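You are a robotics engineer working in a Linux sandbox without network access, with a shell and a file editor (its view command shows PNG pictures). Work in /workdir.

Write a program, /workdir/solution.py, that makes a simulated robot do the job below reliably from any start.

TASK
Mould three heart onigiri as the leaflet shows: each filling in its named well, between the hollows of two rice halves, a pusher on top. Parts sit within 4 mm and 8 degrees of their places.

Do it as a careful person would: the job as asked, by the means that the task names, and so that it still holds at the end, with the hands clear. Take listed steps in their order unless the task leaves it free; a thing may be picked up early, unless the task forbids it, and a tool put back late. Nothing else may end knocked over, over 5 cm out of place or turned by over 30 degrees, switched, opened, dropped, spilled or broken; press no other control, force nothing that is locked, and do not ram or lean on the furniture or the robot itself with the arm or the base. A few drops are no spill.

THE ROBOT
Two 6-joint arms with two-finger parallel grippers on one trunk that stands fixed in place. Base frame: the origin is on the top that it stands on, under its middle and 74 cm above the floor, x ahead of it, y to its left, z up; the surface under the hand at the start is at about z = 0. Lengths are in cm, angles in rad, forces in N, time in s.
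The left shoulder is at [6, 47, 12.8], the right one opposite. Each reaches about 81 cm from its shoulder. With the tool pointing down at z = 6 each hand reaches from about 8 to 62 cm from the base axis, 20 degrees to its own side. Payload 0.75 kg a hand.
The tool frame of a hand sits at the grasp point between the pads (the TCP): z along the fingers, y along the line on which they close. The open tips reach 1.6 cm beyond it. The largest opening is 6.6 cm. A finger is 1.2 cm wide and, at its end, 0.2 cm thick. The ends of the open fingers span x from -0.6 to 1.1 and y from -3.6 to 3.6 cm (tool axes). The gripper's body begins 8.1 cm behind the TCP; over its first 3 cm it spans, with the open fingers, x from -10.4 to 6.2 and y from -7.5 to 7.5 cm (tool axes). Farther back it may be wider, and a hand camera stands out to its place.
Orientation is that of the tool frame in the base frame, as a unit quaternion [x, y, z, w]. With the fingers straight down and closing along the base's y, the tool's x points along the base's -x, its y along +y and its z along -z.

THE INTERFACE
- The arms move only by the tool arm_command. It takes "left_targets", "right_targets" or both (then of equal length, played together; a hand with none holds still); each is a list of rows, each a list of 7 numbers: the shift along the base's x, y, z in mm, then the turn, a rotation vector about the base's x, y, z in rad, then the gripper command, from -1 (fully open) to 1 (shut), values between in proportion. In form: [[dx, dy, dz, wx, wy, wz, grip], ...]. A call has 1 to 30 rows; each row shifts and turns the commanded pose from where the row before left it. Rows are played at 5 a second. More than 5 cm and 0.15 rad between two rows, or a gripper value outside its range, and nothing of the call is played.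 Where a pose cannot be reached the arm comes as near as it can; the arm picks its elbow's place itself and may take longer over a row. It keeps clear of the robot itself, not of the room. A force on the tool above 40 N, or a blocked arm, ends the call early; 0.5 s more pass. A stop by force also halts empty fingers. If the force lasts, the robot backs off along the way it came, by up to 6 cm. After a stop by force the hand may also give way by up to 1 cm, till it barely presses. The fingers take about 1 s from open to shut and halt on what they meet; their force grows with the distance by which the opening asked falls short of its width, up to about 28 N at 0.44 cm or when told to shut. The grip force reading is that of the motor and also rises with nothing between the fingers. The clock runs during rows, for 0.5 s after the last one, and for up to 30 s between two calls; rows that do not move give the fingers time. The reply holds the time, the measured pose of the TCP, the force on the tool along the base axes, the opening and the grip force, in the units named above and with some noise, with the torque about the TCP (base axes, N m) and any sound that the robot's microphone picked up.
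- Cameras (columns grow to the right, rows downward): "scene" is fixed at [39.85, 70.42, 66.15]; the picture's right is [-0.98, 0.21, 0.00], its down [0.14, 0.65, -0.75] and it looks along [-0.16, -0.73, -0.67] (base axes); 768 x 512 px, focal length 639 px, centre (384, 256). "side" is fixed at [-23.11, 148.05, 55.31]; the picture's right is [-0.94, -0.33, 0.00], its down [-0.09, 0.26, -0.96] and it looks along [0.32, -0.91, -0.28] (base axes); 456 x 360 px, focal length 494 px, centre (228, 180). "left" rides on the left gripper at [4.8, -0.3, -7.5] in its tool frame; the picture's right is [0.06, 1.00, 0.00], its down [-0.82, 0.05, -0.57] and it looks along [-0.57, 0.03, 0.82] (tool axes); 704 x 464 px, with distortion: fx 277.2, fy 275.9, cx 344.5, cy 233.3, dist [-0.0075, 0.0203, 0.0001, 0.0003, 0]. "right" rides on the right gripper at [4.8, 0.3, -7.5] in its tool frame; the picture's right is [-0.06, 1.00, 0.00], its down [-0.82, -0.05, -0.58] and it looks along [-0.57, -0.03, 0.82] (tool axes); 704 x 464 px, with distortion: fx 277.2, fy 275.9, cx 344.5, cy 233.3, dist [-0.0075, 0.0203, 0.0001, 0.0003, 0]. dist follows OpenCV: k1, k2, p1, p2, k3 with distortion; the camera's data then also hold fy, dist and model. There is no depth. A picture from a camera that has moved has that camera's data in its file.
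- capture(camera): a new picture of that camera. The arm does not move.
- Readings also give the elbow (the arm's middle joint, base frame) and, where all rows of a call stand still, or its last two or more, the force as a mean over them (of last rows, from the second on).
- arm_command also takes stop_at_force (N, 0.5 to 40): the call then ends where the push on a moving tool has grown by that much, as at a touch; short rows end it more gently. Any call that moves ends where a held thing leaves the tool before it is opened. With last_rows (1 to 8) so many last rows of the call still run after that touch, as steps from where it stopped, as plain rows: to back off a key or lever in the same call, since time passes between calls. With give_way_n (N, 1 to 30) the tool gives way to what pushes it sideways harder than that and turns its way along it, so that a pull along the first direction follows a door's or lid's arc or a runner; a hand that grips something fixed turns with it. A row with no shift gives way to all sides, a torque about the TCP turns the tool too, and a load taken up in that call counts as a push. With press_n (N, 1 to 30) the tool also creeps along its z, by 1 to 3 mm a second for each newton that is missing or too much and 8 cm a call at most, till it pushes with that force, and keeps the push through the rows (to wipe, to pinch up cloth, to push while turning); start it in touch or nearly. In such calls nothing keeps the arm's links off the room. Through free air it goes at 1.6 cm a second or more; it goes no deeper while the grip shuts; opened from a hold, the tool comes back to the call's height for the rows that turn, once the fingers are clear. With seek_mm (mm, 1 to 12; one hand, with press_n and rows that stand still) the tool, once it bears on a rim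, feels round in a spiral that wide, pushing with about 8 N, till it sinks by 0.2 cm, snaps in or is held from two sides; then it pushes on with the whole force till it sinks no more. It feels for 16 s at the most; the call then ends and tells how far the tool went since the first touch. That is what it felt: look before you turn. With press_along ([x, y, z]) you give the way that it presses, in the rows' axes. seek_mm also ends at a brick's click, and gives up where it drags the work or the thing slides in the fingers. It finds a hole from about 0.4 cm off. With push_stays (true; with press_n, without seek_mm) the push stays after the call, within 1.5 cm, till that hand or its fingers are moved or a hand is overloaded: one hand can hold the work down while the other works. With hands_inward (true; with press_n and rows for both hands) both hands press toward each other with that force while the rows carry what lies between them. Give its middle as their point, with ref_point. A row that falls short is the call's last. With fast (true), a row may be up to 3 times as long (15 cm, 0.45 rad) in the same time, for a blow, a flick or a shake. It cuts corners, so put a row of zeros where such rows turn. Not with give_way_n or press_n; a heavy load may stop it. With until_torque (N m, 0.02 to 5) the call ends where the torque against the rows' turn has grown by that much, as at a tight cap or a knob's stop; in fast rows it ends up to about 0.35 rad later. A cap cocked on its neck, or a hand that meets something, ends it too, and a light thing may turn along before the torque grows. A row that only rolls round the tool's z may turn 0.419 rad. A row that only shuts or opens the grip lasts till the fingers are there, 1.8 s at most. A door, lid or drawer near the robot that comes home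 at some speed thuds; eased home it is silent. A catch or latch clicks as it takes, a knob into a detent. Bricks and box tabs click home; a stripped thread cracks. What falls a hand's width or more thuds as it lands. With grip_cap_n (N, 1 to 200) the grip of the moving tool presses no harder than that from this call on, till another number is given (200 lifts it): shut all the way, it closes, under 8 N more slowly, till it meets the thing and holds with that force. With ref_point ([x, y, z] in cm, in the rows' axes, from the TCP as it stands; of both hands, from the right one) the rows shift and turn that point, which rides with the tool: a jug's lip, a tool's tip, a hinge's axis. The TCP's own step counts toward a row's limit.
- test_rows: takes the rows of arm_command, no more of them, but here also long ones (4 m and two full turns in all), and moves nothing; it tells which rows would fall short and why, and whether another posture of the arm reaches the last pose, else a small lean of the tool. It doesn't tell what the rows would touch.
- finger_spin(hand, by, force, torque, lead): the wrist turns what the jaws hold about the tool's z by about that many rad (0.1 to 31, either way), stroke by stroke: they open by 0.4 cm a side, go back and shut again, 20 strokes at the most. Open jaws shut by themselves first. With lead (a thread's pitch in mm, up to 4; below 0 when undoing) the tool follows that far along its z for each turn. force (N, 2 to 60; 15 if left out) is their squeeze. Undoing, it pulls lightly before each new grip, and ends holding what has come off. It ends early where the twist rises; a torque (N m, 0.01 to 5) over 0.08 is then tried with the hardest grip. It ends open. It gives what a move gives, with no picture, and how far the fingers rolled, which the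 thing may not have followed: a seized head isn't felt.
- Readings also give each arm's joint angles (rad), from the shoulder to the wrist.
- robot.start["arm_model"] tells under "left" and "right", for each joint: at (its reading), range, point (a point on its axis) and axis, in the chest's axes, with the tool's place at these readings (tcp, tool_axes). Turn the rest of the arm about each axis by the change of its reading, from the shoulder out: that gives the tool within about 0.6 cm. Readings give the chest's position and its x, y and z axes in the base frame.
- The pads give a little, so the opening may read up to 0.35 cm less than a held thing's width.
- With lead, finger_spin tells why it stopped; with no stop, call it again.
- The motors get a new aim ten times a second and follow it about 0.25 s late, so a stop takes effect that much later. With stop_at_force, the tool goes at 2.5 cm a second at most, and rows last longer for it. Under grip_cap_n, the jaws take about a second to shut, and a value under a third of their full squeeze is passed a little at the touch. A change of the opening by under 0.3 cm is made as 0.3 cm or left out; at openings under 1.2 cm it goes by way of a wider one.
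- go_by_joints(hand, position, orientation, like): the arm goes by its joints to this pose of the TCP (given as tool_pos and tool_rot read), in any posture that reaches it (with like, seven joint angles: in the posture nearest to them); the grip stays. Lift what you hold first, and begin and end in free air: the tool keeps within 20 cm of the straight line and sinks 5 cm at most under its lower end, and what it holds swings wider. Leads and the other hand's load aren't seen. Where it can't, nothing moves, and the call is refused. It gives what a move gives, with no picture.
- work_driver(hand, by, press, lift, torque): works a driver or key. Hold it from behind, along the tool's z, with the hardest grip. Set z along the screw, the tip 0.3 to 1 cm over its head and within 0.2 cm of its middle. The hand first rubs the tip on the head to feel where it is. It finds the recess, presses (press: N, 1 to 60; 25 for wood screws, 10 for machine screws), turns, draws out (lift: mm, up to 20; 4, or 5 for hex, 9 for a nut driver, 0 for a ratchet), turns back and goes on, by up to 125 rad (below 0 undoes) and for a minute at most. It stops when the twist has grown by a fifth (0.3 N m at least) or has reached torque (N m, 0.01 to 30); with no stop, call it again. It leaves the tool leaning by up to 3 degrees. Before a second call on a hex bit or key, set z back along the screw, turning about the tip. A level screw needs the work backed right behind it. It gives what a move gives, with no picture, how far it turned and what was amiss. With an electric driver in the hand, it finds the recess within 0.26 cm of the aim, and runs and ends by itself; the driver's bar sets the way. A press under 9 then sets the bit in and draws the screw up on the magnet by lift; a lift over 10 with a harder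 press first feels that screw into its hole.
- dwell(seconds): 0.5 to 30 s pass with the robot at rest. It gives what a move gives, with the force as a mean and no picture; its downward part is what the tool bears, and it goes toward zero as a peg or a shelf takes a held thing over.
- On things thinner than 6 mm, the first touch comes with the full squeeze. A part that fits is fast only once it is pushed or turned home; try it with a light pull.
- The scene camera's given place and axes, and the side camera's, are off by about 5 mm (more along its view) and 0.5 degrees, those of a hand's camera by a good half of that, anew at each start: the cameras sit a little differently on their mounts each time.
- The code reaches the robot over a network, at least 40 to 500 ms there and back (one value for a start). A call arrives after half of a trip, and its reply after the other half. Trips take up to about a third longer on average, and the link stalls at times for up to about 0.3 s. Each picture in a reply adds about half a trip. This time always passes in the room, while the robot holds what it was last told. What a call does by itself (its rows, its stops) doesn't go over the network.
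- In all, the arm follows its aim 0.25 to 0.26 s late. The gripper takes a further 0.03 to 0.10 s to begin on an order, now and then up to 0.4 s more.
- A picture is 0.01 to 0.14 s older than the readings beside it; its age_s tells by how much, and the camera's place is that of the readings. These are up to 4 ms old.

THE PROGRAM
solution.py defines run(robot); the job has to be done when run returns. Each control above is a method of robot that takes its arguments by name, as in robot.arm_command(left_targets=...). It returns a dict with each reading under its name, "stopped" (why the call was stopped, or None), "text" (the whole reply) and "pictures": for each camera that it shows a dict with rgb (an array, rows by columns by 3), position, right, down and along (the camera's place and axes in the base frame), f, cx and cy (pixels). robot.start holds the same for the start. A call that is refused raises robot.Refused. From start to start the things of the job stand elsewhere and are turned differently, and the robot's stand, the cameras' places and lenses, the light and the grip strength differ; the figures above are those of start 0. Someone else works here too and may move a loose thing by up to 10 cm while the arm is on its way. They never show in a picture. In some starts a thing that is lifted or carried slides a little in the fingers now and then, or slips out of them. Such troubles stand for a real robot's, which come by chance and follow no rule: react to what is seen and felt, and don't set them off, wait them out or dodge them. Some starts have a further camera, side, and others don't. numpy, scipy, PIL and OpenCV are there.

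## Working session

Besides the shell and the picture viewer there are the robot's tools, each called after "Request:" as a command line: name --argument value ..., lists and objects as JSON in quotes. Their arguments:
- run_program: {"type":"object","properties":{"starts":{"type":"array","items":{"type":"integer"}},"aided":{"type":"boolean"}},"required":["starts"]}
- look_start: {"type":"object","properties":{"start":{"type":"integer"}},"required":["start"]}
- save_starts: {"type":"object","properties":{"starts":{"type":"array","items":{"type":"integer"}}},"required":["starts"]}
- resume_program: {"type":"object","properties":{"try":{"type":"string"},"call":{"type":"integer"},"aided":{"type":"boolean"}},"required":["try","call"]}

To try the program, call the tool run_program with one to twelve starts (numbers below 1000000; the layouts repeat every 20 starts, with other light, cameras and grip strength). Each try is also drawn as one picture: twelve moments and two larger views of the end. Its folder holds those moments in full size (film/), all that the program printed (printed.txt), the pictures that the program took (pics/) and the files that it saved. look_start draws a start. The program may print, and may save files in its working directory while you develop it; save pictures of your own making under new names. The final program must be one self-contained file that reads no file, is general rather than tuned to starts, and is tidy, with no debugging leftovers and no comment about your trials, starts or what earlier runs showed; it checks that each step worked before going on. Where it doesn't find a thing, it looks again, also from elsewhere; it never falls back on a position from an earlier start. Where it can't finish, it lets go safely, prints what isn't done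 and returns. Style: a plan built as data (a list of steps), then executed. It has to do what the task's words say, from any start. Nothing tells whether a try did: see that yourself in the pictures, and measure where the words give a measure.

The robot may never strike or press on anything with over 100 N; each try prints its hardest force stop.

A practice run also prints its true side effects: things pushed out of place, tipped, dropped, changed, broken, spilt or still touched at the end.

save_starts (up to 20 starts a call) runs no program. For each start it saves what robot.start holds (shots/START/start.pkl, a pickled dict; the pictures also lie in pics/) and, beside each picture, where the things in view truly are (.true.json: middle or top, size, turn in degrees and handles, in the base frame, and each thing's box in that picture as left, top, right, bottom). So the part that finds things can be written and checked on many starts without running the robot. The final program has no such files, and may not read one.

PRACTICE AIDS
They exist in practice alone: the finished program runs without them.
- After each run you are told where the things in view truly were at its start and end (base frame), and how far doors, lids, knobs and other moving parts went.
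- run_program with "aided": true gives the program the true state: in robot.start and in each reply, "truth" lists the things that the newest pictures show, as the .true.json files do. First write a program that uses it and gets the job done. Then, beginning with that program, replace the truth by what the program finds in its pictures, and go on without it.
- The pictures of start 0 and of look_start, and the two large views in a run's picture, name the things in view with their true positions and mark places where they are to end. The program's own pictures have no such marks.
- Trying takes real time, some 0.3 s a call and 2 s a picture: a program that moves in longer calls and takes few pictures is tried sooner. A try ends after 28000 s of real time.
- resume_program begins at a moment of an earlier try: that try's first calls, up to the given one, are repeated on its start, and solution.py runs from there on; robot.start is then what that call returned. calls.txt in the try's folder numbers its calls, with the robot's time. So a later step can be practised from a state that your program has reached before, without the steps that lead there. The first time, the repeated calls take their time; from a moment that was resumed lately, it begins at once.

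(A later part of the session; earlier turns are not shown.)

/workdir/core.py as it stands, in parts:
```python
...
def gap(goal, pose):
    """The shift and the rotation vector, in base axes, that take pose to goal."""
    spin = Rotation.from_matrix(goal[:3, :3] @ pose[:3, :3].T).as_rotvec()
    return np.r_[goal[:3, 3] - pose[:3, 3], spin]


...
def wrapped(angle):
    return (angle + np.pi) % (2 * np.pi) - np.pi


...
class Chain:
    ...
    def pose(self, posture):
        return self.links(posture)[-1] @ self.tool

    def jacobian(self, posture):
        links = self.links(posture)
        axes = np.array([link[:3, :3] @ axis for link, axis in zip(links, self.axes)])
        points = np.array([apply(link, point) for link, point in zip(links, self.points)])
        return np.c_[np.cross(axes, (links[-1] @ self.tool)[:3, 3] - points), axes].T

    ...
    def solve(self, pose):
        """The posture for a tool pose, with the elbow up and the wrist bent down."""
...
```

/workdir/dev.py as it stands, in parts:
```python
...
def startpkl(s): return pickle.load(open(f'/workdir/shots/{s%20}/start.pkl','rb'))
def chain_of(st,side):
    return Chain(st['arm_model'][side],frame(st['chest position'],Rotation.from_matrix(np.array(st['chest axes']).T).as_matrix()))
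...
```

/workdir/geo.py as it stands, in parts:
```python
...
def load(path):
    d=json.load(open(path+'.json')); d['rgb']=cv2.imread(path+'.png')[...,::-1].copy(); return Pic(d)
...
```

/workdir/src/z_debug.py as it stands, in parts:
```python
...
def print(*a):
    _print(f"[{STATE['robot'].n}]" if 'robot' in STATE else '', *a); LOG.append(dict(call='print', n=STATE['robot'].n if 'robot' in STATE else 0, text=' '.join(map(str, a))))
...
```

```bash
cd /workdir; cat src/h_job.py src/z_debug.py tmp/t1.py build.sh
```

```text
# ---------------------------------------------------------------- the job

Step = namedtuple("Step", "part well side seat")
Grasp = namedtuple("Grasp", "part pinch pose")

UPPER_SEAT = WELL_FLOOR + RICE_HEIGHT
PLAN = ([Step("lower half", well, "left", WELL_FLOOR) for well in WELLS]
        + [Step(well, well, "right", UPPER_SEAT - HOLLOW_DEPTH) for well in WELLS]
        + [Step("upper half", well, "left", UPPER_SEAT) for well in WELLS]
        + [Step("pusher", well, "right", UPPER_SEAT + RICE_HEIGHT) for well in WELLS])

STATIONS = [(32, 10), (34, 37), (34, 30), (34, 44), (24, 22), (42, 22), (32, 0)]
SLIDE = np.array([0.4, 0.03, 0.4, 0.02, 0.2, 0.03])
SEEN, SWING, ATTEMPTS = 0.45, deg(15), 5


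class Hold:
    """A part between the fingers: where it came from, and how it lies in the tool frame."""

    def __init__(self, arm, view, part):
        self.arm, self.part, self.width = arm, part, arm.opening
        self.origin, self.offset = part.pose, arm.offset
        self.traced = Thing(part.name, view.trace(part), inverse(view.tool) @ part.pose)

    def tool_for(self, pose):
        return pose @ inverse(self.traced.pose)

    def check(self, view):
        """Makes sure that the part is still held, and follows it where it has slid."""
        if abs(self.arm.opening - self.width) > 0.5:
            raise Trouble(f"the {self.part} has slipped out")
        view, slid = view.from_hand(), copy(self.traced)
        view.fit({self.traced: FIXED}, FIXED, reaches=(3,))
        if self.traced.support < 0.7:
            view.fit({slid: SLIDE}, FIXED, reaches=(20, 14, 9, 6, 4, 3))
            if slid.support > self.traced.support + 0.2:
                self.traced = slid
        self.follow()

    def follow(self):
        self.part.pose = self.arm.tool @ self.traced.pose


class Job:
    def __init__(self, robot):
        self.robot = robot
        self.arms = {side: Arm(robot, side) for side in ("left", "right")}
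        self.mould, self.trays, self.loose, self.seated = None, [], [], []
        self.hold = None

    def obstacles(self, but=None):
        for thing, local in self.seated:
            thing.pose = self.mould.pose @ local
        things = self.loose + [self.mould] + [thing for thing, _ in self.seated]
        return [thing for thing in things if thing not in (None, but)]

    def travel(self, arm, goal, but=None):
        top = max([RIM] + [thing.at[2] + thing.shape.height for thing in self.obstacles()])
        below = arm.tool[2, 3] - self.hold.part.at[2] if self.hold else TIP[2]
        arm.travel(goal, top + below + 2.0, self.obstacles(but))

    def park(self, arm):
        self.travel(arm, frame((25, 42 * arm.outward, 18), pointing(np.pi, 0)))

    def station(self, arm, x, y):
        axes = pointing(-arm.outward * np.pi / 2, deg(30))
        self.travel(arm, frame((x, y * arm.outward, 24), axes))
        return arm.look()

    def well(self, step, height):
        return self.mould.pose @ frame(WELLS[step.well] + Z * height)

    def choose(self, arm, step):
        """The part and the grip that are easiest both on the tray and at the well."""
        best, least = None, np.inf
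        parts = [thing for thing in self.loose if thing.name == step.part]
        handling, everything = HANDLING[parts[0].shape.kind], self.obstacles()
        for pinch in handling.pinches:
            for tilt in deg(np.arange(5, 41, 5)):
                pose = grip_pose(pinch, tilt, handling.tips)
                release = release_height(pose, pinch.width + handling.release, step.seat)
                cost = pinch.cost + (tilt / 0.35) ** 2 + 4 * (release - step.seat) + max(
                    arm.strain(self.well(step, z) @ pose, everything) for z in (release, RIM + 1.5))
                for part in parts if cost < least else ():
                    others, pick = self.obstacles(part), part.pose @ pose
                    beside = distance_to(others, apply(pick, fingers(handling.opening)))
                    roll = arm.posture_for(pick)[5] - arm.posture_for(self.well(step, RIM) @ pose)[5]
                    total = cost + arm.strain(pick, others) + 10 * max(0.8 - beside, 0) + abs(roll) / 3
                    if total < least:
                        best, least = Grasp(part, pinch, pose), total
        if best is None:
            raise Trouble(f"no grip brings the {step.part} to the {step.well} well")
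        return best

    def sight_part(self, arm, part, radius):
        """Finds the part again near where it was; its neighbours help to tell the hand's lean."""
        view, before, group = arm.look(), part.at.copy(), [part]
        afar = radius > 1
        view.search(part, self.obstacles(part), radius, SWING * afar)
        for thing in self.loose + self.trays:
            distance = length(thing.at - before)
            if thing is not part and distance < 18:
                thing.pose = frame(part.at - before) @ thing.pose
                view.outline(thing, view.solids([part]))
                if thing.shown > (0.15 if thing.shape is TRAY else 0.4):
                    group.append(thing)
                    if afar:
                        view.search(thing, self.obstacles(thing), 1 + 0.12 * distance, SWING)
        others = [thing for thing in self.obstacles() if thing not in group]
        arm.fit(view, group, others, (14, 10, 7, 5, 3, 2.5) if afar else (7, 5, 3, 2.5))
        if part.support < SEEN:
            raise Trouble(f"the {part} is not where it was")
        return view

    def sight_mould(self, arm, radius=0.0):
        """Finds the mould again near where it was, past what the hand holds."""
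        view = arm.look()
        held = [self.hold.part] if self.hold else []
        if held:
            self.hold.check(view)
        if radius:
            view.search(self.mould, self.loose + held, radius, SWING)
        for reaches in [(16, 12), (9, 7)] * bool(radius) + [(7, 5, 3, 2.5)]:
            arm.fit(view, [self.mould], self.obstacles(self.mould) + held, reaches)
            if held:
                self.hold.follow()
        if self.mould.support < SEEN:
            raise Trouble("the mould is not where it was")
        return view

    def pick(self, arm, grasp):
        part, handling = grasp.part, HANDLING[grasp.part.shape.kind]

        def goal(up):
            return raised(part.pose @ grasp.pose, up)

        arm.set_opening(handling.opening)
        self.travel(arm, goal(8), part)
        self.sight_part(arm, part, 3.5)
        arm.settle(goal(2.2))
        self.sight_part(arm, part, 0.8)
        arm.settle(goal(1.2))
        for _ in range(3):
            arm.settle(goal(0), 3)
            self.sight_part(arm, part, 0.3)
            if arm.error(goal(0)) < 2:
                break
        arm.squeeze(handling.force)
        if abs(arm.opening - grasp.pinch.width) > 0.5:
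            raise Trouble(f"the fingers did not get the {part}")
        self.hold = Hold(arm, self.sight_part(arm, part, 0.3), part)
        self.loose.remove(part)
        arm.settle(raised(arm.tool, 2.5))
        self.hold.check(arm.look())

    def place(self, arm, step):
        hold = self.hold
        opening = hold.width + HANDLING[hold.part.shape.kind].release

        def goal(height):
            return hold.tool_for(self.well(step, height))

        self.travel(arm, goal(RIM + 4.5))
        self.sight_mould(arm, 3.5)
        arm.settle(arm.within_reach(goal(RIM + 1.6)))
        self.sight_mould(arm)
        for _ in range(3):
            arm.settle(goal(RIM + 0.45), 3)
            self.sight_mould(arm)
            if arm.error(goal(RIM + 0.45)) < 1.6:
                break
        release = release_height(hold.tool_for(np.eye(4)), opening, step.seat)
        if release < RIM - 1.5:
            arm.settle(goal(release + 0.8), 2)
        for _ in range(2):
            arm.settle(goal(release), 3)
            self.sight_mould(arm)
            if arm.error(goal(release)) < 1.8:
                break
        arm.set_opening(opening)
        self.hold = None
        self.seated.append((hold.part, frame(WELLS[step.well] + Z * step.seat)))
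        arm.look()
        arm.settle(arm.within_reach(raised(arm.tool, RIM + 4 - release)))
        arm.set_opening(WIDE_OPEN)
        self.sight_mould(arm, 0.8)

    def put_back(self):
        """Sets the held part down where it came from."""
        hold, arm = self.hold, self.hold.arm
        self.travel(arm, hold.tool_for(raised(hold.origin, 4)))
        arm.offset = hold.offset
        hold.check(arm.look())
        arm.settle(hold.tool_for(raised(hold.origin, 1)), 2)
        arm.settle(hold.tool_for(raised(hold.origin, 0.1)), 2)
        arm.set_opening(hold.width + 1)

    def let_go(self, arm):
        """Leaves the hand empty, open and above everything."""
        try:
            if self.hold and abs(arm.opening - self.hold.width) < 0.5:
                self.put_back()
        except Trouble as trouble:
            print(trouble)
        self.hold = None
        if arm.grip == 1:
            arm.set_opening(arm.opening + 0.7)
        arm.settle(arm.within_reach(raised(arm.tool, max(12 - arm.tool[2, 3], 0))))
        arm.set_opening(WIDE_OPEN)

    def perform(self, step):
        arm, known = self.arms[step.side], any(thing.name == step.part for thing in self.loose)
        for attempt in range(ATTEMPTS):
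            try:
                if attempt or not known:
                    self.survey(arm)
                self.pick(arm, self.choose(arm, step))
                self.place(arm, step)
                return True
            except Trouble as trouble:
                print(trouble)
                self.let_go(arm)
        return False

    def carry_out(self, plan):
        for arm in self.arms.values():
            arm.view_of(self.robot.start["pictures"][arm.side])
        working = "right"
        for step in plan:
            if step.side != working:
                self.park(self.arms[working])
                working = step.side
            if not self.perform(step):
                break
        self.park(self.arms[working])


# ================================================================ DEBUG
import pickle, time, traceback, sys
np.set_printoptions(precision=2, suppress=True, linewidth=200)
LOG = []
STATE = {}
_print = print
def print(*a):
    _print(f"[{STATE['robot'].n}]" if 'robot' in STATE else '', *a); LOG.append(dict(call='print', n=STATE['robot'].n if 'robot' in STATE else 0, text=' '.join(map(str, a))))
def shape_of(n): return MOULD if 'mould' in n else TRAY if 'tray' in n else RICE if 'rice' in n else PUSHER if 'pusher' in n else FILLING if 'filling' in n else None
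class Spy:
    def __init__(s, robot):
        s.robot = robot; s.start = robot.start; s.Refused = robot.Refused; s.n = 0; s.t = 0; s.truth = robot.start.get('truth'); STATE['robot'] = s
        LOG.append(dict(call='start', n=0, start={k: v for k, v in robot.start.items() if k != 'pictures'}, pics={c: {k: v for k, v in p.items() if k != 'rgb'} for c, p in robot.start['pictures'].items()}))
    def __getattr__(s, name):
        def call(**kw):
            r = getattr(s.robot, name)(**kw); s.n += 1
            s.t = r.get('time_s', s.t)
            if r.get('truth'): s.truth = r['truth']
            f = sys._getframe(1); where = []
            while f and len(where) < 8:
                if f.f_code.co_name != 'new': where.append(f'{f.f_code.co_name}')
                f = f.f_back
            e = dict(n=s.n, call=name, kw=kw, where=where, t=s.t, r={k: v for k, v in r.items() if k != 'pictures'})
            if name == 'capture': e['pic'] = {k: v for k, v in r['pictures'][kw['camera']].items() if k != 'rgb'}; STATE['cap'] = e
            STATE['last'] = e
            LOG.append(e); return r
        return call
def snap(job):
    held = job.hold.part if job.hold else None
    ths = job.loose + job.trays + [t for t in (job.mould, held) if t] + [t for t, _ in job.seated]
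    return [dict(name=t.name, kind=t.shape.kind, pose=t.pose.copy(), support=t.support, shown=t.shown, held=t is held) for t in ths]
def wrap(cls, name, after):
    old = getattr(cls, name)
    def new(self, *a, **k):
        r = None
        try:
            r = old(self, *a, **k); return r
        finally: after(self, r, *a, **k)
    setattr(cls, name, new)
def after_follow(arm, r, postures):
    STATE['last'].update(target=np.array(postures[-1]), posture=arm.posture.copy(), aim=arm.aim.copy(), lag=arm.lag.terms.copy(), way=arm.way.copy(), side=arm.side,
                   miss=gap(arm.chain.pose(arm.posture), arm.chain.pose(postures[-1])))
wrap(Arm, 'follow', after_follow)
def after_settle(arm, r, goal, *a): STATE['last'].setdefault('settled', gap(arm.tool, goal))
wrap(Arm, 'settle', after_settle)
def note(arm):
    job = STATE['job']
    STATE['cap'].update(things=snap(job), tool=arm.tool, mount=arm.mount, nominal=arm.nominal_mount, opening=arm.opening, offset=arm.offset.copy(), doubt=arm.doubt.copy(), side=arm.side, mount_support=arm.mount_support,
        in_hand=job.hold.traced.pose.copy() if job.hold else None, held_support=job.hold.traced.support if job.hold else None)
def after_look(arm, r): note(arm); STATE['cap']['before'] = dict(things=STATE['cap']['things'], tool=arm.tool, doubt=arm.doubt.copy())
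wrap(Arm, 'look', after_look)
for nm in [n for n in dir(Job) if n.startswith('sight') or n in ('discover', 'inspect')]: wrap(Job, nm, lambda job, r, arm, *a, **k: note(arm))
def after_check(hold, r, view):
    note(hold.arm); last = getattr(hold, 'last', hold.traced.pose)
    if abs(last - hold.traced.pose).max() > 0: print('   slid', gap(hold.traced.pose, last) * [1, 1, 1, 57, 57, 57], round(hold.traced.support, 2))
    hold.last = hold.traced.pose
wrap(Hold, 'check', after_check)
def after_hold(hold, r, *a): hold.last = hold.traced.pose
wrap(Hold, '__init__', after_hold)
wrap(Job, '__init__', lambda job, r, *a: STATE.update(job=job))
def after_choose(job, g, arm, step):
    STATE['line'] = 't=%.0f %s>%s' % (job.robot.t, step.part, step.well) + ('' if g is None else ' h%.0f t%.0f' % (np.degrees(g.pinch.heading), 180 - np.degrees(tilt_of(g.pose))))
    LOG.append(dict(call='choose', n=job.robot.n, step=tuple(step), grasp=None if g is None else dict(pose=g.pose, heading=g.pinch.heading, part=g.part.pose.copy())))
wrap(Job, 'choose', after_choose)
def after_place(job, r, arm, step, *a):
    T = job.robot.truth; line = STATE['line']
    m = [t for t in T or [] if 'mould' in t['name']]
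    if m:
        M = upright(*m[0]['centre'][:2], 0, deg(m[0]['yaw'])); got = []
        for t in T:
            p = apply(inverse(M), t['centre']) - WELLS[step.well]
            if length(p[:2]) < 3 and shape_of(t['name']) not in (MOULD, TRAY, None): got.append((p[2], ' | %s yaw %d tilt %d' % (p, round(np.degrees(wrapped(deg(t['yaw'] - m[0]['yaw'])))), t['tilt'])))
        if got: line += max(got)[1]
    LOG.append(dict(call='placed', n=job.robot.n, step=tuple(step), line=line))
    if STATE.get('verbose', True): print(line)
wrap(Job, 'place', after_place)
def true_survey(job, arm):
    for x, y in STATIONS[:3 if not getattr(arm, 'surveyed', 0) else 2]:
        view = job.station(arm, x, y)
        if (x, y) == STATIONS[0]: mould_view = view, arm.posture, arm.doubt
    arm.surveyed = 1
    T = [t for e in LOG[-12:] if e['call'] == 'capture' and e['kw']['camera'] == arm.side for t in e['r']['truth']]
    mine = lambda t: (t.shape is RICE or t.shape is TRAY and t.at[1] > 0) == (arm.side == 'left')
    job.loose = [t for t in job.loose if not mine(t)]; job.trays = [t for t in job.trays if not mine(t)]
    for t in T:
        s = shape_of(t['name'])
        if s is None: continue
        flip = t['tilt'] > 90
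        name = s.kind if s in (MOULD, PUSHER, TRAY) else t['name'].split()[0] if s is FILLING else 'upper half' if flip else 'lower half'
        N = Thing(name, s, upright(*t['centre'][:2], t['foot_top_z'][0], deg(t['yaw'] - 180 * flip)))
        if s is MOULD: job.mould = N
        elif mine(N) and N.at[2] < 0.9 and not any(o.shape is s and length(o.at - N.at) < 1 for o in job.loose + job.trays): (job.trays if s is TRAY else job.loose).append(N)
    view, posture, arm.doubt = mould_view; now, arm.posture = arm.posture, posture
    view.search(job.mould, [], 3.5, SWING); arm.fit(view, [job.mould], [], (16, 12, 9, 7, 5, 3, 2.5)); arm.posture = now; arm.doubt = arm.doubt + 0.3 * HAND_DOUBT
def debug_run(robot, plan=None):
    t0 = time.time()
    try: Job(Spy(robot)).carry_out(plan or PLAN)
    except Exception: traceback.print_exc(file=sys.stdout)
    pickle.dump(LOG, open('log.pkl', 'wb')); print('real %.0f sim %.0f' % (time.time() - t0, STATE['robot'].t))
Job.survey = true_survey
def run(robot): debug_run(robot)
#!/bin/bash
# build.sh [tail-file]: core.py = sources; with a tail file also solution.py = sources + debug + tail
cd /workdir; cat src/[a-y]_*.py > core.py
if [ -n "$1" ]; then cat core.py src/z_debug.py "$1" > solution.py; fi
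```

```bash
cd /workdir; cat dev.py; cat tmp/reg2.py
```

```text
import json,pickle,time
from core import *
import core
np.set_printoptions(precision=2,suppress=True,linewidth=200)
def nominal(side):
    s=1 if side=='left' else -1
    return frame([4.78,-0.3*s,-7.48],Rotation.from_euler('xyz',[-35.1,0,90-3.42*s],degrees=True).as_matrix())
def loadpic(path):
    d=json.load(open(path+'.json')); d['rgb']=cv2.imread(path+'.png')[...,::-1].copy(); return d
def mkview(pic,side,mount=None,opening=6.6):
    return View(pic,camera_pose(pic)@inverse(nominal(side)),nominal(side) if mount is None else mount,opening)
def shape_of(n): return MOULD if 'mould' in n else TRAY if 'tray' in n else RICE if 'rice' in n else PUSHER if 'pusher' in n else FILLING if 'filling' in n else None
def true_things(truth):
    out=[]
    for t in truth:
        s=shape_of(t['name'])
        if s is None: continue
        T=Thing(t['name'],s,upright(*t['centre'][:2],t['foot_top_z'][0],deg(t['yaw']-(180 if t['tilt']>90 else 0)))); T.flip=t['tilt']>90; T.true=T.pose.copy(); out.append(T)
    return out
def truth(s): return json.load(open(f'/workdir/shots/{s%20}/pics/000_scene.true.json'))['things']
def draw(v,things,k=2,fingers=False,pic=None):
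    im=cv2.resize(np.uint8(np.clip(v.rgb if pic is None else pic['rgb'],0,255)),None,fx=k,fy=k,interpolation=cv2.INTER_CUBIC); sol=v.solids(things)
    for t in things:
        for cue,P,N in v.outline(t,sol):
            for u in v.pixels(P): cv2.circle(im,tuple(int(round(x)) for x in (u+.5)*k-.5),1,(0,255,0) if t.support>0.5 else (0,0,255),-1)
    if fingers:
        for sg in (-1,1): cv2.polylines(im,[np.int32(v.pixels(v.finger(FINGER_BODY,sg))*k)],True,(255,255,0))
    return im
def save(name,rgb): cv2.imwrite('/workdir/tmp/'+name+'.png',np.ascontiguousarray(rgb[...,::-1]))
def grid(ims,cols):
    ims=list(ims)+[np.zeros_like(ims[0])]*(-len(ims)%cols)
    return np.vstack([np.hstack(ims[i:i+cols]) for i in range(0,len(ims),cols)])
def startpkl(s): return pickle.load(open(f'/workdir/shots/{s%20}/start.pkl','rb'))
def chain_of(st,side):
    return Chain(st['arm_model'][side],frame(st['chest position'],Rotation.from_matrix(np.array(st['chest axes']).T).as_matrix()))
import glob,os
SHAPES={'tray':TRAY,'mould':MOULD,'pusher':PUSHER,'lower half':RICE,'upper half':RICE,'plum':FILLING,'salmon':FILLING,'kelp':FILLING}
def loadrun(name):
    L=pickle.load(open(f'/workdir/runs/{name}/log.pkl','rb')); caps=[e for e in L if e['call']=='capture']
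    files=[f for f in sorted(glob.glob(f'/workdir/runs/{name}/pics/*.png')) if not os.path.basename(f).startswith('000')]
    for e,f in zip(caps,files): e['file']=f
    return L,caps
def picof(e):
    p=dict(e['pic']); p['rgb']=cv2.imread(e['file'])[...,::-1].copy(); return p
def viewof(e): return View(picof(e),e['tool'],e['mount'],e['opening'])
def thingsof(e):
    out=[]
    for d in e['things']:
        t=Thing(d['name'],SHAPES[d['name']],d['pose'].copy()); t.support=d['support']; t.held=d['held']; out.append(t)
    return out
def label(im,s): cv2.putText(im,s,(4,16),0,.5,(255,255,0),1,cv2.LINE_AA); return im
def showcaps(name,idx,cols=2,k=1,out='v',crop=None):
    L,caps=loadrun(name); ims=[]
    for i in idx:
        e=caps[i]
        im=draw(viewof(e),thingsof(e),k,True,picof(e)) if 'things' in e else cv2.resize(picof(e)['rgb'],None,fx=k,fy=k)
        if crop: im=np.ascontiguousarray(im[int(crop[0]*k):int(crop[1]*k),int(crop[2]*k):int(crop[3]*k)])
        ims.append(label(im,f"{name} {i} n={e['n']} "+' '.join(e['where'][1:4])))
    save(out,grid(ims,cols)); return ims
def plots(series,cols=3,w=520,h=360,out='v'):
    ims=[]
    for title,sets in series:
        im=np.full((h,w,3),255,np.uint8); X_=np.concatenate([s[0] for s in sets]); Y_=np.concatenate([s[1] for s in sets])
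        x0,x1,y0,y1=X_.min(),X_.max()+1e-9,Y_.min(),Y_.max()+1e-9
        f=lambda x,y:(int(40+(x-x0)/(x1-x0)*(w-50)),int(h-25-(y-y0)/(y1-y0)*(h-50)))
        for t in np.linspace(0,1,5):
            a=f(x0+t*(x1-x0),y0); cv2.line(im,a,(a[0],25),(225,)*3); cv2.putText(im,'%.3g'%(x0+t*(x1-x0)),(a[0]-15,h-8),0,.38,(0,0,0))
            a=f(x0,y0+t*(y1-y0)); cv2.line(im,a,(w-10,a[1]),(225,)*3); cv2.putText(im,'%.3g'%(y0+t*(y1-y0)),(0,a[1]+4),0,.38,(0,0,0))
        for k,s in enumerate(sets):
            c=[(220,0,0),(0,0,220),(0,160,0),(200,120,0),(160,0,160),(0,160,160),(90,90,90)][k%7]; P=[f(x,y) for x,y in zip(s[0],s[1])]
            for p in P: cv2.circle(im,p,2,c,-1)
            if len(s)>2: cv2.polylines(im,[np.int32(P)],False,c)
        cv2.putText(im,title,(45,16),0,.5,(0,0,0)); ims.append(im)
    save(out,grid(ims,cols))
def torques(c,q,r,side):
    F=np.array(r.get(side+'_mean force',r[side+'_contact_force'])); return c.jacobian(q).T@np.r_[np.array(r[side+'_contact_force'])/100,r[side+'_ft_torque']]
def dataset(runs):
    """(tag, view at the read pose, true static things) for the captures of aided runs"""
    for name in runs:
        L,caps=loadrun(name)
        for i,e in enumerate(caps):
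            if 'mount' not in e: continue
            p=picof(e); side=e['side']; st=startpkl(int(name.split('start')[1])); c=chain_of(st,side)
            nom=inverse(c.tool)@camera_pose(st['pictures'][side]) if int(name.split('start')[1])<20 else nominal(side)
            v=View(p,camera_pose(p)@inverse(nom),e['mount'],e['opening'])
            T=true_things([t for t in e['r']['truth'] if 'centre' in t and 'foot_top_z' in t])
            yield (name,i,e),v,[t for t in T if t.shape is not TRAY]
def register(v,T):
    """fit the hand to true things; returns those used"""
    held=[t for t in T if t.at[2]>0.5]; T=[t for t in T if t.at[2]<=0.5]; sol=v.solids(T+held)
    for t in T: v.outline(t,sol)
    G=sorted([t for t in T if t.shown>0.25 and length(t.at-v.tool[:3,3])<(45 if v.tool[2,3]>17 else 24)],key=lambda t:length(t.at-v.tool[:3,3]))
    if not G: return [],held
    oth=[t for t in T if t not in G]+held
    p0=G[0].pose.copy(); v.search(G,oth,3.5,deg([-12,-9,-6,-3,0,3,6,9,12])); back=p0@inverse(G[0].pose); v.tool=back@v.tool
    for t in G: t.pose=t.true.copy()
    v.fit({t:np.array([.03,.03,0,0,0,.005]) for t in G},np.array([1,1,1,.08,.08,.08]),oth,(18,14,10,7,5,3,3,2.5))
    return G,oth

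def true_pose(t):
    flip=t['tilt']>90
    return upright(*t['centre'][:2],t['centre'][2]-t['size'][2]/2,deg(t['yaw']-180*flip))
def held_report(name,lo=0,hi=10**9,only=None):
    L,caps=loadrun(name)
    for i,e in enumerate(caps):
        if not lo<=e['n']<=hi or 'things' not in e: continue
        H=[d for d in e['things'] if d['held']]
        if not H or only and H[0]['kind']!=only: continue
        H=H[0]; T=[t for t in e['r']['truth'] if 'foot_top_z' in t]
        c=apply(H['pose'],Z*SHAPES[H['name']].height/2)
        M=[d for d in e['things'] if d['name']=='mould'][0]; TM=[t for t in T if 'mould' in t['name']]
        cand=[t for t in T if shape_of(t['name']) is SHAPES[H['name']]]
        if not cand: print(i,e['n'],H['name'],'not in truth'); continue
        t=min(cand,key=lambda t:length(np.array(t['centre'])-c))
        atm='sight_mould' in e['where'] and TM
        if atm:
            est=apply(inverse(M['pose']),c); tr=apply(inverse(true_pose(TM[0])),t['centre']); err=apply(frame(axes=(inverse(e['tool'])@M['pose'])[:3,:3]),tr-est)
            w=min(WELLS.values(),key=lambda w:length((w-tr)[:2]))
            print(i,e['n'],H['name'][:6],'true',tr-w,'true-est',tr-est,'in tool',err,'tilt',t['tilt'],'est tilt %.0f'%np.degrees(tilt_of(H['pose'])),'sup %.2f w %.2f'%(e['held_support'],e['opening']),'msup %.2f'%M['support'])
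        else: print(i,e['n'],H['name'][:6],e['where'][2],'dz %.2f'%(t['centre'][2]-c[2]),'tilt',t['tilt'],'sup %.2f w %.2f'%(e['held_support'],e['opening']))
def calls(name,lo,hi,what=None):
    L,caps=loadrun(name); idx={e['n']:i for i,e in enumerate(caps)}
    for e in L:
        if not lo<=e['n']<=hi: continue
        if e['call']=='print': print('     >>',e['text'][:200]); continue
        if 'r' not in e: continue
        r=e['r']; w=' '.join(x for x in e['where'] if x not in('send','follow','look','perform','carry_out','debug_run','run'))
        if e['call']=='capture':
            s='PIC %d '%idx[e['n']]+(str(e['offset'][2:5]*[1,57.3,57.3])+' doubt '+str(e['doubt'][2:5]*[1,57.3,57.3]) if 'offset' in e else '')
        else:
            side='left' if 'left_targets' in e['kw'] else 'right'
            s='%2d rows'%len(e['kw'].get(side+'_targets',[]))+' %s w%.2f F%s'%(np.array(r[side+'_tool_pos']),r[side+'_grip_width'],np.array(r[side+'_contact_force']).round(0))+(' miss %s'%(e['miss'][:3]) if 'miss' in e else '')+(' STOP' if r['stopped'] else '')
        tr=''
        if what and r.get('truth'):
            for t in r['truth']:
                if 'tilt' in t and what(t): tr+=' | %s %s y%.0f t%d'%(t['name'][:6],t['centre'],t['yaw'],t['tilt'])
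        print(e['n'],'%.1f'%e['t'],w[:28].ljust(28),s,tr)
from dev import *
import sys
def reg(name):
    L,caps=loadrun(name); out=[]
    for i,e in enumerate(caps):
        if 'nominal' not in e: continue
        p=picof(e); read=camera_pose(p)@inverse(e['nominal'])
        v=View(p,e['tool'],e['mount'],e['opening'])
        T=true_things([t for t in e['r']['truth'] if 'centre' in t and 'foot_top_z' in t])
        heldk=[d for d in e['things'] if d['held']]
        if heldk and 'sight_mould' in e['where']: continue
        if e['opening']<3: continue
        v.tool=read.copy()
        held=[t for t in T if t.at[2]>0.5]; T=[t for t in T if t.at[2]<=0.5]; sol=v.solids(T+held)
        for t in T: v.outline(t,sol)
        G=sorted([t for t in T if t.shown>0.2 and length(t.at-v.tool[:3,3])<(45 if v.tool[2,3]>17 else 24)],key=lambda t:length(t.at-v.tool[:3,3])+20*(t.shape is TRAY)+3*(t.shape is FILLING))
        if not G: continue
        oth=[t for t in T if t not in G]+held
        prev=[o for o in out if o['side']==e['side'] and o['sup']>0.7 and o['sd'][3]<0.01]
        if prev:
            o=min(prev,key=lambda o:length(o['read'][:3,3]-read[:3,3])); v.tool=moved(read,gap(o['true'],o['read']))
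        p0=G[0].pose.copy(); v.search(G[0],oth,3.0 if not prev else 1.5,deg(12 if not prev else 0)); back=p0@inverse(G[0].pose); v.tool=back@v.tool
        for t in G: t.pose=t.true.copy()
        sd=v.fit({t:np.array([.03,.03,0,0,0,.005]) for t in G},np.array([1,1,1,.08,.08,.08])*(0.4 if prev else 1),oth,(18,14,10,7,5,3,3,2.5))
        sup=np.average([t.support for t in G],weights=[t.shown*sum(len(c.normals) for c in t.shape.contours if c.cue)+1e-6 for t in G])
        out.append(dict(i=i,n=e['n'],side=e['side'],read=read,true=v.tool,sd=sd[0],sup=sup,where=e['where'][1:4]))
    pickle.dump(out,open(f'/workdir/tmp/reg_{name}.pkl','wb')); print(name,len(out))
for n in sys.argv[1:]: reg(n)
```

```bash
cd /workdir; cat > tmp/jb.py <<'E'
from dev import *
import sys
for s in (0,8):
    R=pickle.load(open(f'tmp/reg_006_start{s}.pkl','rb')); st=startpkl(s)
    for side in ('left','right'):
        c=chain_of(st,side); print('start',s,side)
        for o in R:
            if o['side']!=side or o['sup']<0.6 or o['sd'][3:].max()>0.012: continue
            q=c.solve(o['read']); g=gap(o['true'],o['read'])
            print('%3d'%o['i'],o['where'][0][:11].ljust(11),'q',q,'off',g[:3],np.degrees(g[3:]),'dq',np.degrees(wrapped(c.solve(o['true'])-q)).round(1),'sd %.2f %.2f'%(o['sd'][:3].max(),np.degrees(o['sd'][3:].max())))
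E
python3 tmp/jb.py | awk 'NR%2==1' | head -130
```

```text
start 0 left
  1 station     q [ 0.   -0.26  1.9   0.52  1.51  1.54] off [-0.23  0.11 -0.04] [ 2.03  1.04 -0.17] dq [ 1.   0.2 -0.8 -2.   0.9  1.7] sd 0.15 0.36
  3 sight_part  q [ 1.   -0.03  1.99 -0.09  1.15 -1.36] off [0.44 0.49 0.13] [ 2.44 -0.72  0.01] dq [ 0.   0.7 -0.9 -2.   2.   0.6] sd 0.09 0.44
  5 sight_part  q [ 1.    0.15  2.09 -0.08  0.91 -1.35] off [0.38 0.51 0.1 ] [ 2.06 -0.87 -0.2 ] dq [ 0.1  0.3 -0.5 -2.2  1.6  1.1] sd 0.04 0.55
  7 sight_part  q [ 1.    0.15  2.1  -0.08  0.9  -1.34] off [0.35 0.52 0.08] [ 2.02 -0.82 -0.18] dq [ 0.1  0.3 -0.4 -2.1  1.5  1.1] sd 0.04 0.53
  9 pick        q [ 1.01  0.1   2.06 -0.08  0.99 -1.35] off [0.44 0.5  0.13] [ 2.07 -0.65 -0.14] dq [-0.1  0.4 -0.7 -1.9  1.8  0.6] sd 0.07 0.57
 16 sight_mould q [ 1.14  0.48  1.25 -0.04  1.42 -0.91] off [0.45 0.42 0.07] [ 1.93 -0.33  0.15] dq [-0.2  0.8 -1.4 -1.1  2.2 -0. ] sd 0.06 0.31
 18 sight_part  q [0.67 0.29 1.81 0.22 1.09 1.15] off [0.12 0.39 0.03] [ 1.82  0.05 -0.6 ] dq [ 0.2  0.4 -0.8 -1.7  1.5  0.7] sd 0.04 0.20
 20 sight_part  q [0.68 0.32 1.85 0.22 1.01 1.14] off [0.05 0.36 0.12] [ 1.37  0.26 -0.9 ] dq [ 0.   0.2 -0.7 -1.3  1.6  0.1] sd 0.05 0.30
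 26 place       q [1.06 0.67 1.11 0.19 1.25 2.09] off [ 0.2   0.33 -0.13] [ 2.14 -0.73 -0.15] dq [ 0.2  0.8 -1.4 -1.9  2.1  0.8] sd 0.04 0.31
 28 sight_part  q [0.59 0.08 1.94 0.18 0.67 2.86] off [ 0.08  0.05 -0.18] [ 2.3   0.51 -0.37] dq [ 0.6  0.9 -1.5 -2.9  2.1  1.9] sd 0.08 0.37
 30 sight_part  q [0.6  0.24 2.04 0.23 0.42 2.78] off [-0.07  0.07 -0.16] [ 1.29 -0.19 -0.61] dq [ 0.4  0.2 -0.2 -2.6  0.4  1.8] sd 0.04 0.51
 32 sight_part  q [0.59 0.24 2.04 0.23 0.41 2.79] off [-0.07  0.01 -0.13] [ 1.57 -0.25 -0.88] dq [ 0.6  0.2 -0.4 -3.2  0.7  2.1] sd 0.04 0.52
 40 place       q [ 1.25  0.75  1.01 -0.34  1.07 -2.18] off [0.25 0.28 0.05] [ 1.56 -1.4   0.7 ] dq [ 0.3  0.6 -1.  -2.   1.8  0.9] sd 0.04 0.21
 85 sight_part  q [ 0.79 -0.21  2.23 -0.06  1.11 -1.74] off [0.25 0.45 0.16] [ 2.89 -0.97 -0.29] dq [ 1.   0.5 -0.7 -3.   1.7  1.8] sd 0.11 0.56
 87 sight_part  q [ 0.77 -0.07  2.38 -0.07  0.8  -1.73] off [0.29 0.5  0.17] [ 2.5  -0.62 -0.58] dq [ 0.4  0.3 -0.7 -2.9  1.8  1.7] sd 0.04 0.58
 89 pick        q [ 0.77 -0.14  2.34 -0.06  0.9  -1.73] off [0.33 0.44 0.21] [ 2.78 -0.4  -0.39] dq [ 0.5  0.7 -1.1 -2.7  2.2  1.6] sd 0.09 0.64
 98 sight_mould q [ 1.17  0.5   1.2  -0.1   1.49 -0.87] off [0.4  0.41 0.1 ] [ 1.75 -0.8   0.45] dq [-0.   0.5 -0.9 -1.4  1.7  0.4] sd 0.06 0.31
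100 sight_part  q [0.4  0.18 1.99 0.3  1.09 0.95] off [0.02 0.2  0.08] [ 2.48  0.77 -0.67] dq [ 0.8  0.7 -1.4 -2.5  2.   2. ] sd 0.06 0.60
109 place       q [1.03 0.64 1.17 0.28 1.19 2.04] off [ 0.11  0.35 -0.14] [ 1.95 -0.8  -0.2 ] dq [ 0.3  0.4 -0.8 -2.   1.5  1. ] sd 0.04 0.31
111 sight_part  q [ 0.33 -0.03  2.06  0.33  0.7   2.53] off [-0.08 -0.02 -0.05] [ 2.03  0.67 -0.8 ] dq [ 0.8  0.5 -1.1 -3.   1.6  2. ] sd 0.08 0.33
123 sight_mould q [ 1.24  0.72  0.92 -0.32  1.18 -2.21] off [0.28 0.25 0.01] [ 1.86 -1.05  0.74] dq [ 0.2  1.1 -2.  -1.6  2.5  0.3] sd 0.05 0.31
 42 station     q [0.8  0.07 1.56 0.41 1.16 2.26] off [ 0.21 -0.41 -0.07] [-0.37 -1.72  4.62] dq [-0.8  0.3 -0.4  0.4  1.4 -5.7] sd 0.07 0.15
 44 station     q [ 0.25 -0.23  1.88  0.52  1.38  1.75] off [ 0.44 -0.24  0.15] [ 0.54 -0.97  4.74] dq [-1.1  1.6 -1.7  0.7  2.1 -5.6] sd 0.15 0.35
 46 sight_part  q [0.63 0.16 2.01 0.16 0.84 2.36] off [ 0.07 -0.42  0.03] [-0.49  0.03  5.1 ] dq [-0.8  0.2 -0.4  0.3  1.2 -5.9] sd 0.04 0.21
 48 sight_part  q [0.63 0.19 2.06 0.19 0.74 2.32] off [ 0.03 -0.46 -0.1 ] [-1.02 -0.48  5.23] dq [-0.5  0.1 -0.1 -0.5  0.9 -5.4] sd 0.08 0.46
 59 sight_part  q [ 0.63  0.29  1.57 -0.09  1.25 -1.64] off [ 0.06 -0.46  0.06] [-1.03  1.47  4.83] dq [-0.6  0.4 -0.8  0.1  1.7 -5.6] sd 0.07 0.31
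 71 sight_mould q [ 1.12  0.53  1.18 -0.04  1.39 -1.48] off [ 0.28 -0.57 -0.02] [-1.87  0.88  5.05] dq [-0.6  0.6 -1.   0.1  2.2 -5.8] sd 0.04 0.30
 73 sight_part  q [0.74 0.23 1.93 0.17 1.18 0.67] off [ 0.13 -0.4   0.13] [0.62 1.46 4.71] dq [-0.8  0.5 -0.8  0.2  1.8 -5.5] sd 0.11 0.67
124 sight_part  q [ 0.51 -0.46  2.39  0.17  0.97  2.45] off [ 0.06 -0.39 -0.02] [-0.53 -0.34  4.98] dq [-1.6  0.2 -0.2  1.   1.  -7. ] sd 0.09 0.39
126 sight_part  q [ 0.46 -0.27  2.53  0.29  0.68  2.27] off [ 0.06 -0.29  0.  ] [-0.63 -0.34  4.87] dq [-1.1  0.4 -0.5  0.4  1.3 -6.2] sd 0.04 0.31
128 sight_part  q [ 0.47 -0.26  2.54  0.27  0.68  2.29] off [ 0.06 -0.32  0.  ] [-0.62 -0.26  4.88] dq [-1.1  0.4 -0.5  0.4  1.3 -6.2] sd 0.04 0.30
139 sight_part  q [ 0.5  -0.09  2.   -0.08  1.18 -1.78] off [ 0.13 -0.4   0.02] [-0.66  1.9   4.8 ] dq [-1.   0.9 -1.1  0.6  1.8 -6.2] sd 0.07 0.29
141 sight_part  q [ 0.53  0.06  2.16 -0.11  0.88 -1.73] off [ 0.03 -0.38  0.12] [-1.32  1.49  4.52] dq [-0.5  0.4 -0.9 -0.1  2.  -5.2] sd 0.03 0.27
152 sight_part  q [ 0.39  0.2   1.65 -0.05  1.31 -0.95] off [-0.04 -0.32  0.06] [0.06 1.7  5.11] dq [-0.7  0.5 -0.9  0.6  1.6 -6. ] sd 0.09 0.38
154 sight_part  q [ 0.42  0.32  1.77 -0.09  1.08 -0.88] off [-0.04 -0.29  0.08] [-0.37  1.61  5.03] dq [-0.4  0.4 -0.7  0.2  1.5 -5.7] sd 0.04 0.48
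164 sight_mould q [ 1.02  0.42  1.28 -0.09  1.49 -0.58] off [ 0.1  -0.48  0.  ] [-1.14  1.27  5.01] dq [-0.5  0.2 -0.2  0.2  1.2 -5.6] sd 0.06 0.30
  0 station     q [0.8  0.05 1.57 0.4  1.16 2.27] off [0.16 0.18 0.63] [-1.49  1.4   0.08] dq [-1.3 -0.1 -0.5  2.4  1.  -1. ] sd 0.07 0.16
  2 station     q [ 0.25 -0.23  1.88  0.52  1.39  1.75] off [0.11 0.02 0.61] [-1.89  0.05  0.02] dq [-1.2 -0.1 -0.5  2.   0.8 -1.1] sd 0.15 0.36
  4 sight_part  q [ 0.83  0.69  1.21 -0.4   1.6  -0.68] off [-0.31  0.19  0.04] [-1.83  0.89  0.31] dq [-0.6 -1.4  1.7  1.7 -1.4 -0.4] sd 0.06 0.49
  6 station     q [ 0.02 -0.31  1.92  0.49  1.46  1.53] off [ 0.3  -0.01  0.56] [-1.87 -0.04 -0.07] dq [-1.2  0.5 -0.9  1.9  1.  -1. ] sd 0.15 0.36
  8 sight_part  q [ 0.97  0.51  1.54 -0.38  1.5  -0.62] off [-0.25  0.22  0.06] [-1.37  1.93  0.72] dq [-0.9 -0.7  0.5  2.1 -0.3 -1.2] sd 0.04 0.42
 12 station     q [ 0.01 -0.28  1.92  0.51  1.49  1.52] off [ 0.29 -0.02  0.57] [-1.83 -0.12 -0.04] dq [-1.1  0.5 -0.9  1.8  0.9 -0.9] sd 0.15 0.37
 14 sight_part  q [ 0.77  0.67  1.26 -0.39  1.6  -0.72] off [-0.27  0.14  0.04] [-1.74  1.11  0.42] dq [-0.6 -1.   1.1  1.8 -0.8 -0.7] sd 0.05 0.48
 17 pick        q [ 0.76  0.67  1.24 -0.38  1.62 -0.73] off [-0.29  0.12  0.08] [-1.66  0.87  0.34] dq [-0.5 -1.1  1.2  1.6 -0.9 -0.5] sd 0.09 0.68
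 24 sight_mould q [ 1.18  0.76  0.87 -0.47  1.24 -2.08] off [0.11 0.39 0.07] [-0.96  2.29  0.23] dq [-1.  -0.9  0.9  2.7 -0.3 -0.9] sd 0.04 0.15
 26 sight_part  q [ 0.92  0.42  1.64 -0.29  1.34 -0.71] off [-0.16  0.22  0.12] [-1.64  1.8   0.62] dq [-1.1 -0.8  0.5  2.3 -0.3 -1.6] sd 0.06 0.59
 38 sight_mould q [ 1.25  0.67  1.   -0.37  1.32 -2.04] off [0.11 0.36 0.2 ] [-1.03  2.28  0.21] dq [-1.1 -1.   0.9  2.7 -0.5 -1. ] sd 0.05 0.23
 40 sight_part  q [ 1.11  0.16  2.03 -0.33  1.05 -1.1 ] off [-0.21  0.27  0.16] [-1.11  1.7   1.  ] dq [-1.  -0.9  0.5  2.3 -0.2 -1.4] sd 0.05 0.46
 51 sight_mould q [ 1.28  0.46  1.32 -0.1   1.13 -2.85] off [0.12 0.25 0.4 ] [-1.08  2.24  0.44] dq [-1.2 -0.8  0.5  2.8 -0.2 -1.3] sd 0.07 0.32
 95 sight_part  q [ 0.67  0.53  1.51 -0.44  1.47 -0.76] off [-0.23  0.15 -0.01] [-1.6   1.48  0.61] dq [-0.8 -0.5  0.3  2.  -0.1 -1.3] sd 0.05 0.50
106 sight_mould q [ 1.2   0.79  0.84 -0.53  1.27 -2.  ] off [0.15 0.46 0.05] [-1.03  2.35 -0.05] dq [-1.1 -1.3  1.5  2.8 -0.9 -1.1] sd 0.05 0.29
111 pick        q [ 0.74  0.23  1.91 -0.32  1.24 -0.71] off [-0.24  0.13  0.06] [-1.34  1.35  0.77] dq [-0.9 -0.5  0.2  1.9  0.  -1.3] sd 0.09 0.30
113 station     q [ 0.   -0.27  1.9   0.52  1.49  1.52] off [ 0.29 -0.04  0.63] [-1.81 -0.2  -0.18] dq [-1.   0.5 -1.   1.8  1.  -1. ] sd 0.19 0.39
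115 sight_part  q [ 0.94  0.35  1.76 -0.33  1.26 -0.79] off [-0.28  0.15  0.09] [-0.93  1.51  0.75] dq [-0.7 -0.5  0.2  1.9  0.1 -1. ] sd 0.06 0.52
128 sight_part  q [ 0.94 -0.23  2.25 -0.33  1.11 -1.45] off [-0.36  0.19  0.09] [-1.11  1.14  0.53] dq [-0.8 -1.   0.4  1.8  0.  -1. ] sd 0.13 0.66
start 8 right
 53 station     q [ 0.01 -0.27  1.89  0.52  1.52  1.54] off [ 0.1  -0.64 -0.48] [-2.25 -0.65  3.06] dq [ 0.1  0.8 -0.5 -2.3  0.6 -2.9] sd 0.16 0.38
 55 sight_part  q [0.54 0.33 1.57 0.22 1.59 0.49] off [ 0.14 -0.2  -0.12] [-1.89 -1.4   3.99] dq [ 1.3  0.4 -0.7 -3.1  0.4 -1.8] sd 0.06 0.26
 57 sight_part  q [0.55 0.42 1.73 0.22 1.3  0.44] off [ 0.12 -0.26 -0.2 ] [-2.28 -0.62  4.58] dq [ 1.2  0.9 -1.2 -3.4  1.3 -1.4] sd 0.09 0.52
 68 sight_part  q [ 0.58  0.25  1.63 -0.05  1.25 -1.76] off [ 0.19 -0.06  0.17] [-2.92 -1.73  4.12] dq [ 1.4  0.1 -0.3 -3.5  0.3 -1.7] sd 0.07 0.28
 79 sight_mould q [1.   0.57 1.11 0.1  1.52 0.44] off [ 0.26  0.02 -0.16] [-1.74 -2.48  3.46] dq [ 1.   0.7 -1.  -3.2  0.6 -2. ] sd 0.04 0.30
 81 sight_part  q [0.7  0.26 1.92 0.19 1.31 0.33] off [ 0.28 -0.34  0.01] [-1.16 -1.34  4.59] dq [ 1.   0.1 -0.5 -3.   0.4 -2. ] sd 0.06 0.39
139 sight_part  q [ 0.49 -0.24  2.19  0.12  1.32  0.62] off [ 0.28 -0.41 -0.03] [-2.28 -1.6   4.31] dq [ 1.4  0.1 -0.2 -3.2 -0.  -1.8] sd 0.08 0.30
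141 sight_part  q [ 0.49 -0.13  2.37  0.12  0.98  0.59] off [ 0.21 -0.29  0.01] [-2.15 -1.28  5.09] dq [ 1.4  0.1 -0.3 -3.4  0.2 -1.5] sd 0.03 0.24
153 sight_mould q [0.86 0.53 1.11 0.11 1.43 2.67] off [ 0.19  0.21 -0.2 ] [-3.01 -2.42  2.89] dq [ 1.4  1.5 -2.4 -3.7  1.7 -1.1] sd 0.06 0.30
155 sight_part  q [ 0.47  0.02  2.13 -0.04  1.01 -1.33] off [ 0.26 -0.2   0.17] [-2.64 -0.97  4.92] dq [ 1.3  0.2 -0.4 -3.3  0.5 -1.9] sd 0.04 0.19
164 sight_mould q [0.99 0.54 1.1  0.12 1.56 0.95] off [ 0.14  0.17 -0.25] [-2.02 -2.87  2.73] dq [ 1.4  0.9 -1.2 -3.6  0.6 -1. ] sd 0.05 0.30
166 sight_part  q [ 0.37  0.25  1.8  -0.04  1.12 -1.24] off [ 0.16 -0.08  0.17] [-2.73 -0.76  4.74] dq [ 1.3  0.1 -0.4 -3.2  0.5 -2. ] sd 0.06 0.44
176 sight_mould q [1.08 0.43 1.33 0.24 1.42 1.3 ] off [ 0.2   0.12 -0.36] [-1.56 -2.98  3.15] dq [ 1.3  0.9 -1.2 -3.5  0.6 -1.1] sd 0.06 0.30
```

```bash
cd /workdir; cat > tmp/jb.py <<'E'
from dev import *
import sys
def model(c,q,mode):
    J=c.jacobian(q); P=c.pose(q); R=P[:3,:3]
    cols=[J]; sd=[np.radians([1.5,1.5,1.5,3,3,4])]
    if 'm' in mode:
        M=np.zeros((6,6)); M[:3,:3]=R; M[3:,3:]=R; cols.append(M); sd.append([.2,.2,.2,.008,.008,.008])
    if 'b' in mode:
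        M=np.zeros((6,6)); M[:3,:3]=np.eye(3); M[3:,3:]=np.eye(3); M[:3,3:]=-np.cross(P[:3,3]-c.points[0],np.eye(3)).T
        cols.append(M); sd.append([.3,.3,.3,.008,.008,.008])
    if 'g' in mode:
        tau=J[2]/40
        cols.append(J*tau); sd.append(np.radians([1]*6))
    return np.hstack(cols),np.concatenate(sd)
for mode in ('q','qm','qmg','qmb','qmbg'):
  allr=[];allz=[]
  for s in (0,1,2,4,8,16):
    R=pickle.load(open(f'tmp/reg_006_start{s}.pkl','rb')); st=startpkl(s)
    for side in ('left','right'):
        c=chain_of(st,side); D=[o for o in R if o['side']==side and o['sup']>0.6 and o['sd'][3:].max()<0.010]
        if len(D)<8: continue
        A=[];b=[];W=[]
        for o in D:
            a,sd=model(c,c.solve(o['read']),mode); A.append(a); b.append(gap(o['true'],o['read'])); W.append(1/np.hypot(o['sd'],[.03,.03,.03,.002,.002,.002]))
        A,b,W=np.array(A),np.array(b),np.array(W); w=W.copy()
        for it in range(4):
            Aw=(A*w[...,None]).reshape(-1,len(sd))*sd; x=np.linalg.solve(Aw.T@Aw+np.eye(len(sd)),Aw.T@(b*w).ravel())*sd
            r=b-A@x; w=W/np.sqrt(1+(r*W/3)**2)
        allr.append(r)
        if mode in('qm',): print(s,side,len(D),np.degrees(x[:6]).round(1),x[6:9],np.degrees(x[9:12]).round(1),'rms',np.sqrt((r**2).mean(0))*[1,1,1,57,57,57])
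  r=np.vstack(allr)*[1,1,1,57,57,57]; print(mode,'rms',np.sqrt((r**2).mean(0)),'p95',np.percentile(abs(r),95,axis=0))
E
python3 tmp/jb.py
```

```text
q rms [0.15 0.15 0.08 0.35 0.43 0.19] p95 [0.36 0.32 0.17 0.69 0.86 0.39]
0 left 37 [ 0.2  0.6 -0.7 -1.8  1.4  0.8] [ 0.11 -0.03 -0.17] [ 0.2 -0.  -0. ] rms [0.06 0.1  0.05 0.27 0.36 0.17]
0 right 27 [-0.7  0.4 -0.7  0.3  1.6 -5.6] [-0.07  0.05 -0.02] [-0.2  0.1 -0.1] rms [0.16 0.06 0.05 0.41 0.44 0.17]
1 left 20 [-0.5 -0.2 -0.   0.9  0.8  1.1] [-0.08 -0.04 -0.09] [ 0. -0. -0.] rms [0.05 0.03 0.03 0.2  0.17 0.13]
1 right 12 [-1.5  0.2 -0.6  3.1  1.3  0.7] [ 0.05 -0.01 -0.25] [ 0.2 -0.   0. ] rms [0.19 0.2  0.1  0.44 0.3  0.17]
2 left 30 [-0.9  1.  -1.6 -0.2  3.2 -1. ] [ 0.09 -0.08 -0.02] [ 0.  -0.5  0. ] rms [0.07 0.17 0.09 0.24 0.3  0.22]
2 right 23 [-0.3  0.5 -1.3 -0.8  2.4 -2.6] [-0.11  0.02  0.12] [-0.2 -0.1 -0. ] rms [0.11 0.08 0.1  0.21 0.35 0.2 ]
4 left 24 [ 0.7 -1.   1.3  0.3 -2.9  2.1] [ 0.13  0.01 -0.07] [ 0.  -0.1 -0. ] rms [0.17 0.2  0.1  0.25 0.42 0.14]
4 right 11 [-0.6  0.2  0.1  0.8  0.2  0.5] [ 0.04  0.07 -0.3 ] [0.5 0.4 0. ] rms [0.19 0.15 0.1  0.34 0.39 0.06]
8 left 33 [-1.  -0.4  0.3  2.2 -0.2 -1. ] [ 0.02 -0.04 -0.24] [-0.5 -0.2  0. ] rms [0.1  0.06 0.04 0.23 0.2  0.18]
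8 right 26 [ 1.2  0.6 -0.3 -3.3 -0.1 -1.8] [ 0.07  0.07 -0.31] [-0.  -0.1 -0. ] rms [0.09 0.06 0.08 0.42 0.38 0.2 ]
16 left 36 [-0.6 -0.1 -0.   1.5  0.3  1.6] [-0.09 -0.05 -0.16] [-0.1 -0.  -0. ] rms [0.06 0.04 0.03 0.16 0.24 0.11]
16 right 38 [-0.2  0.2 -0.7 -0.1  1.   0.5] [ 0.01 -0.03 -0.05] [0.  0.2 0. ] rms [0.21 0.14 0.08 0.34 0.65 0.18]
qm rms [0.13 0.12 0.07 0.29 0.38 0.17] p95 [0.31 0.28 0.15 0.61 0.81 0.37]
qmg rms [0.11 0.11 0.05 0.29 0.33 0.16] p95 [0.21 0.25 0.12 0.59 0.76 0.33]
qmb rms [0.07 0.06 0.04 0.25 0.3  0.15] p95 [0.14 0.11 0.09 0.49 0.67 0.3 ]
qmbg rms [0.07 0.06 0.04 0.25 0.3  0.15] p95 [0.14 0.11 0.08 0.48 0.68 0.29]
```

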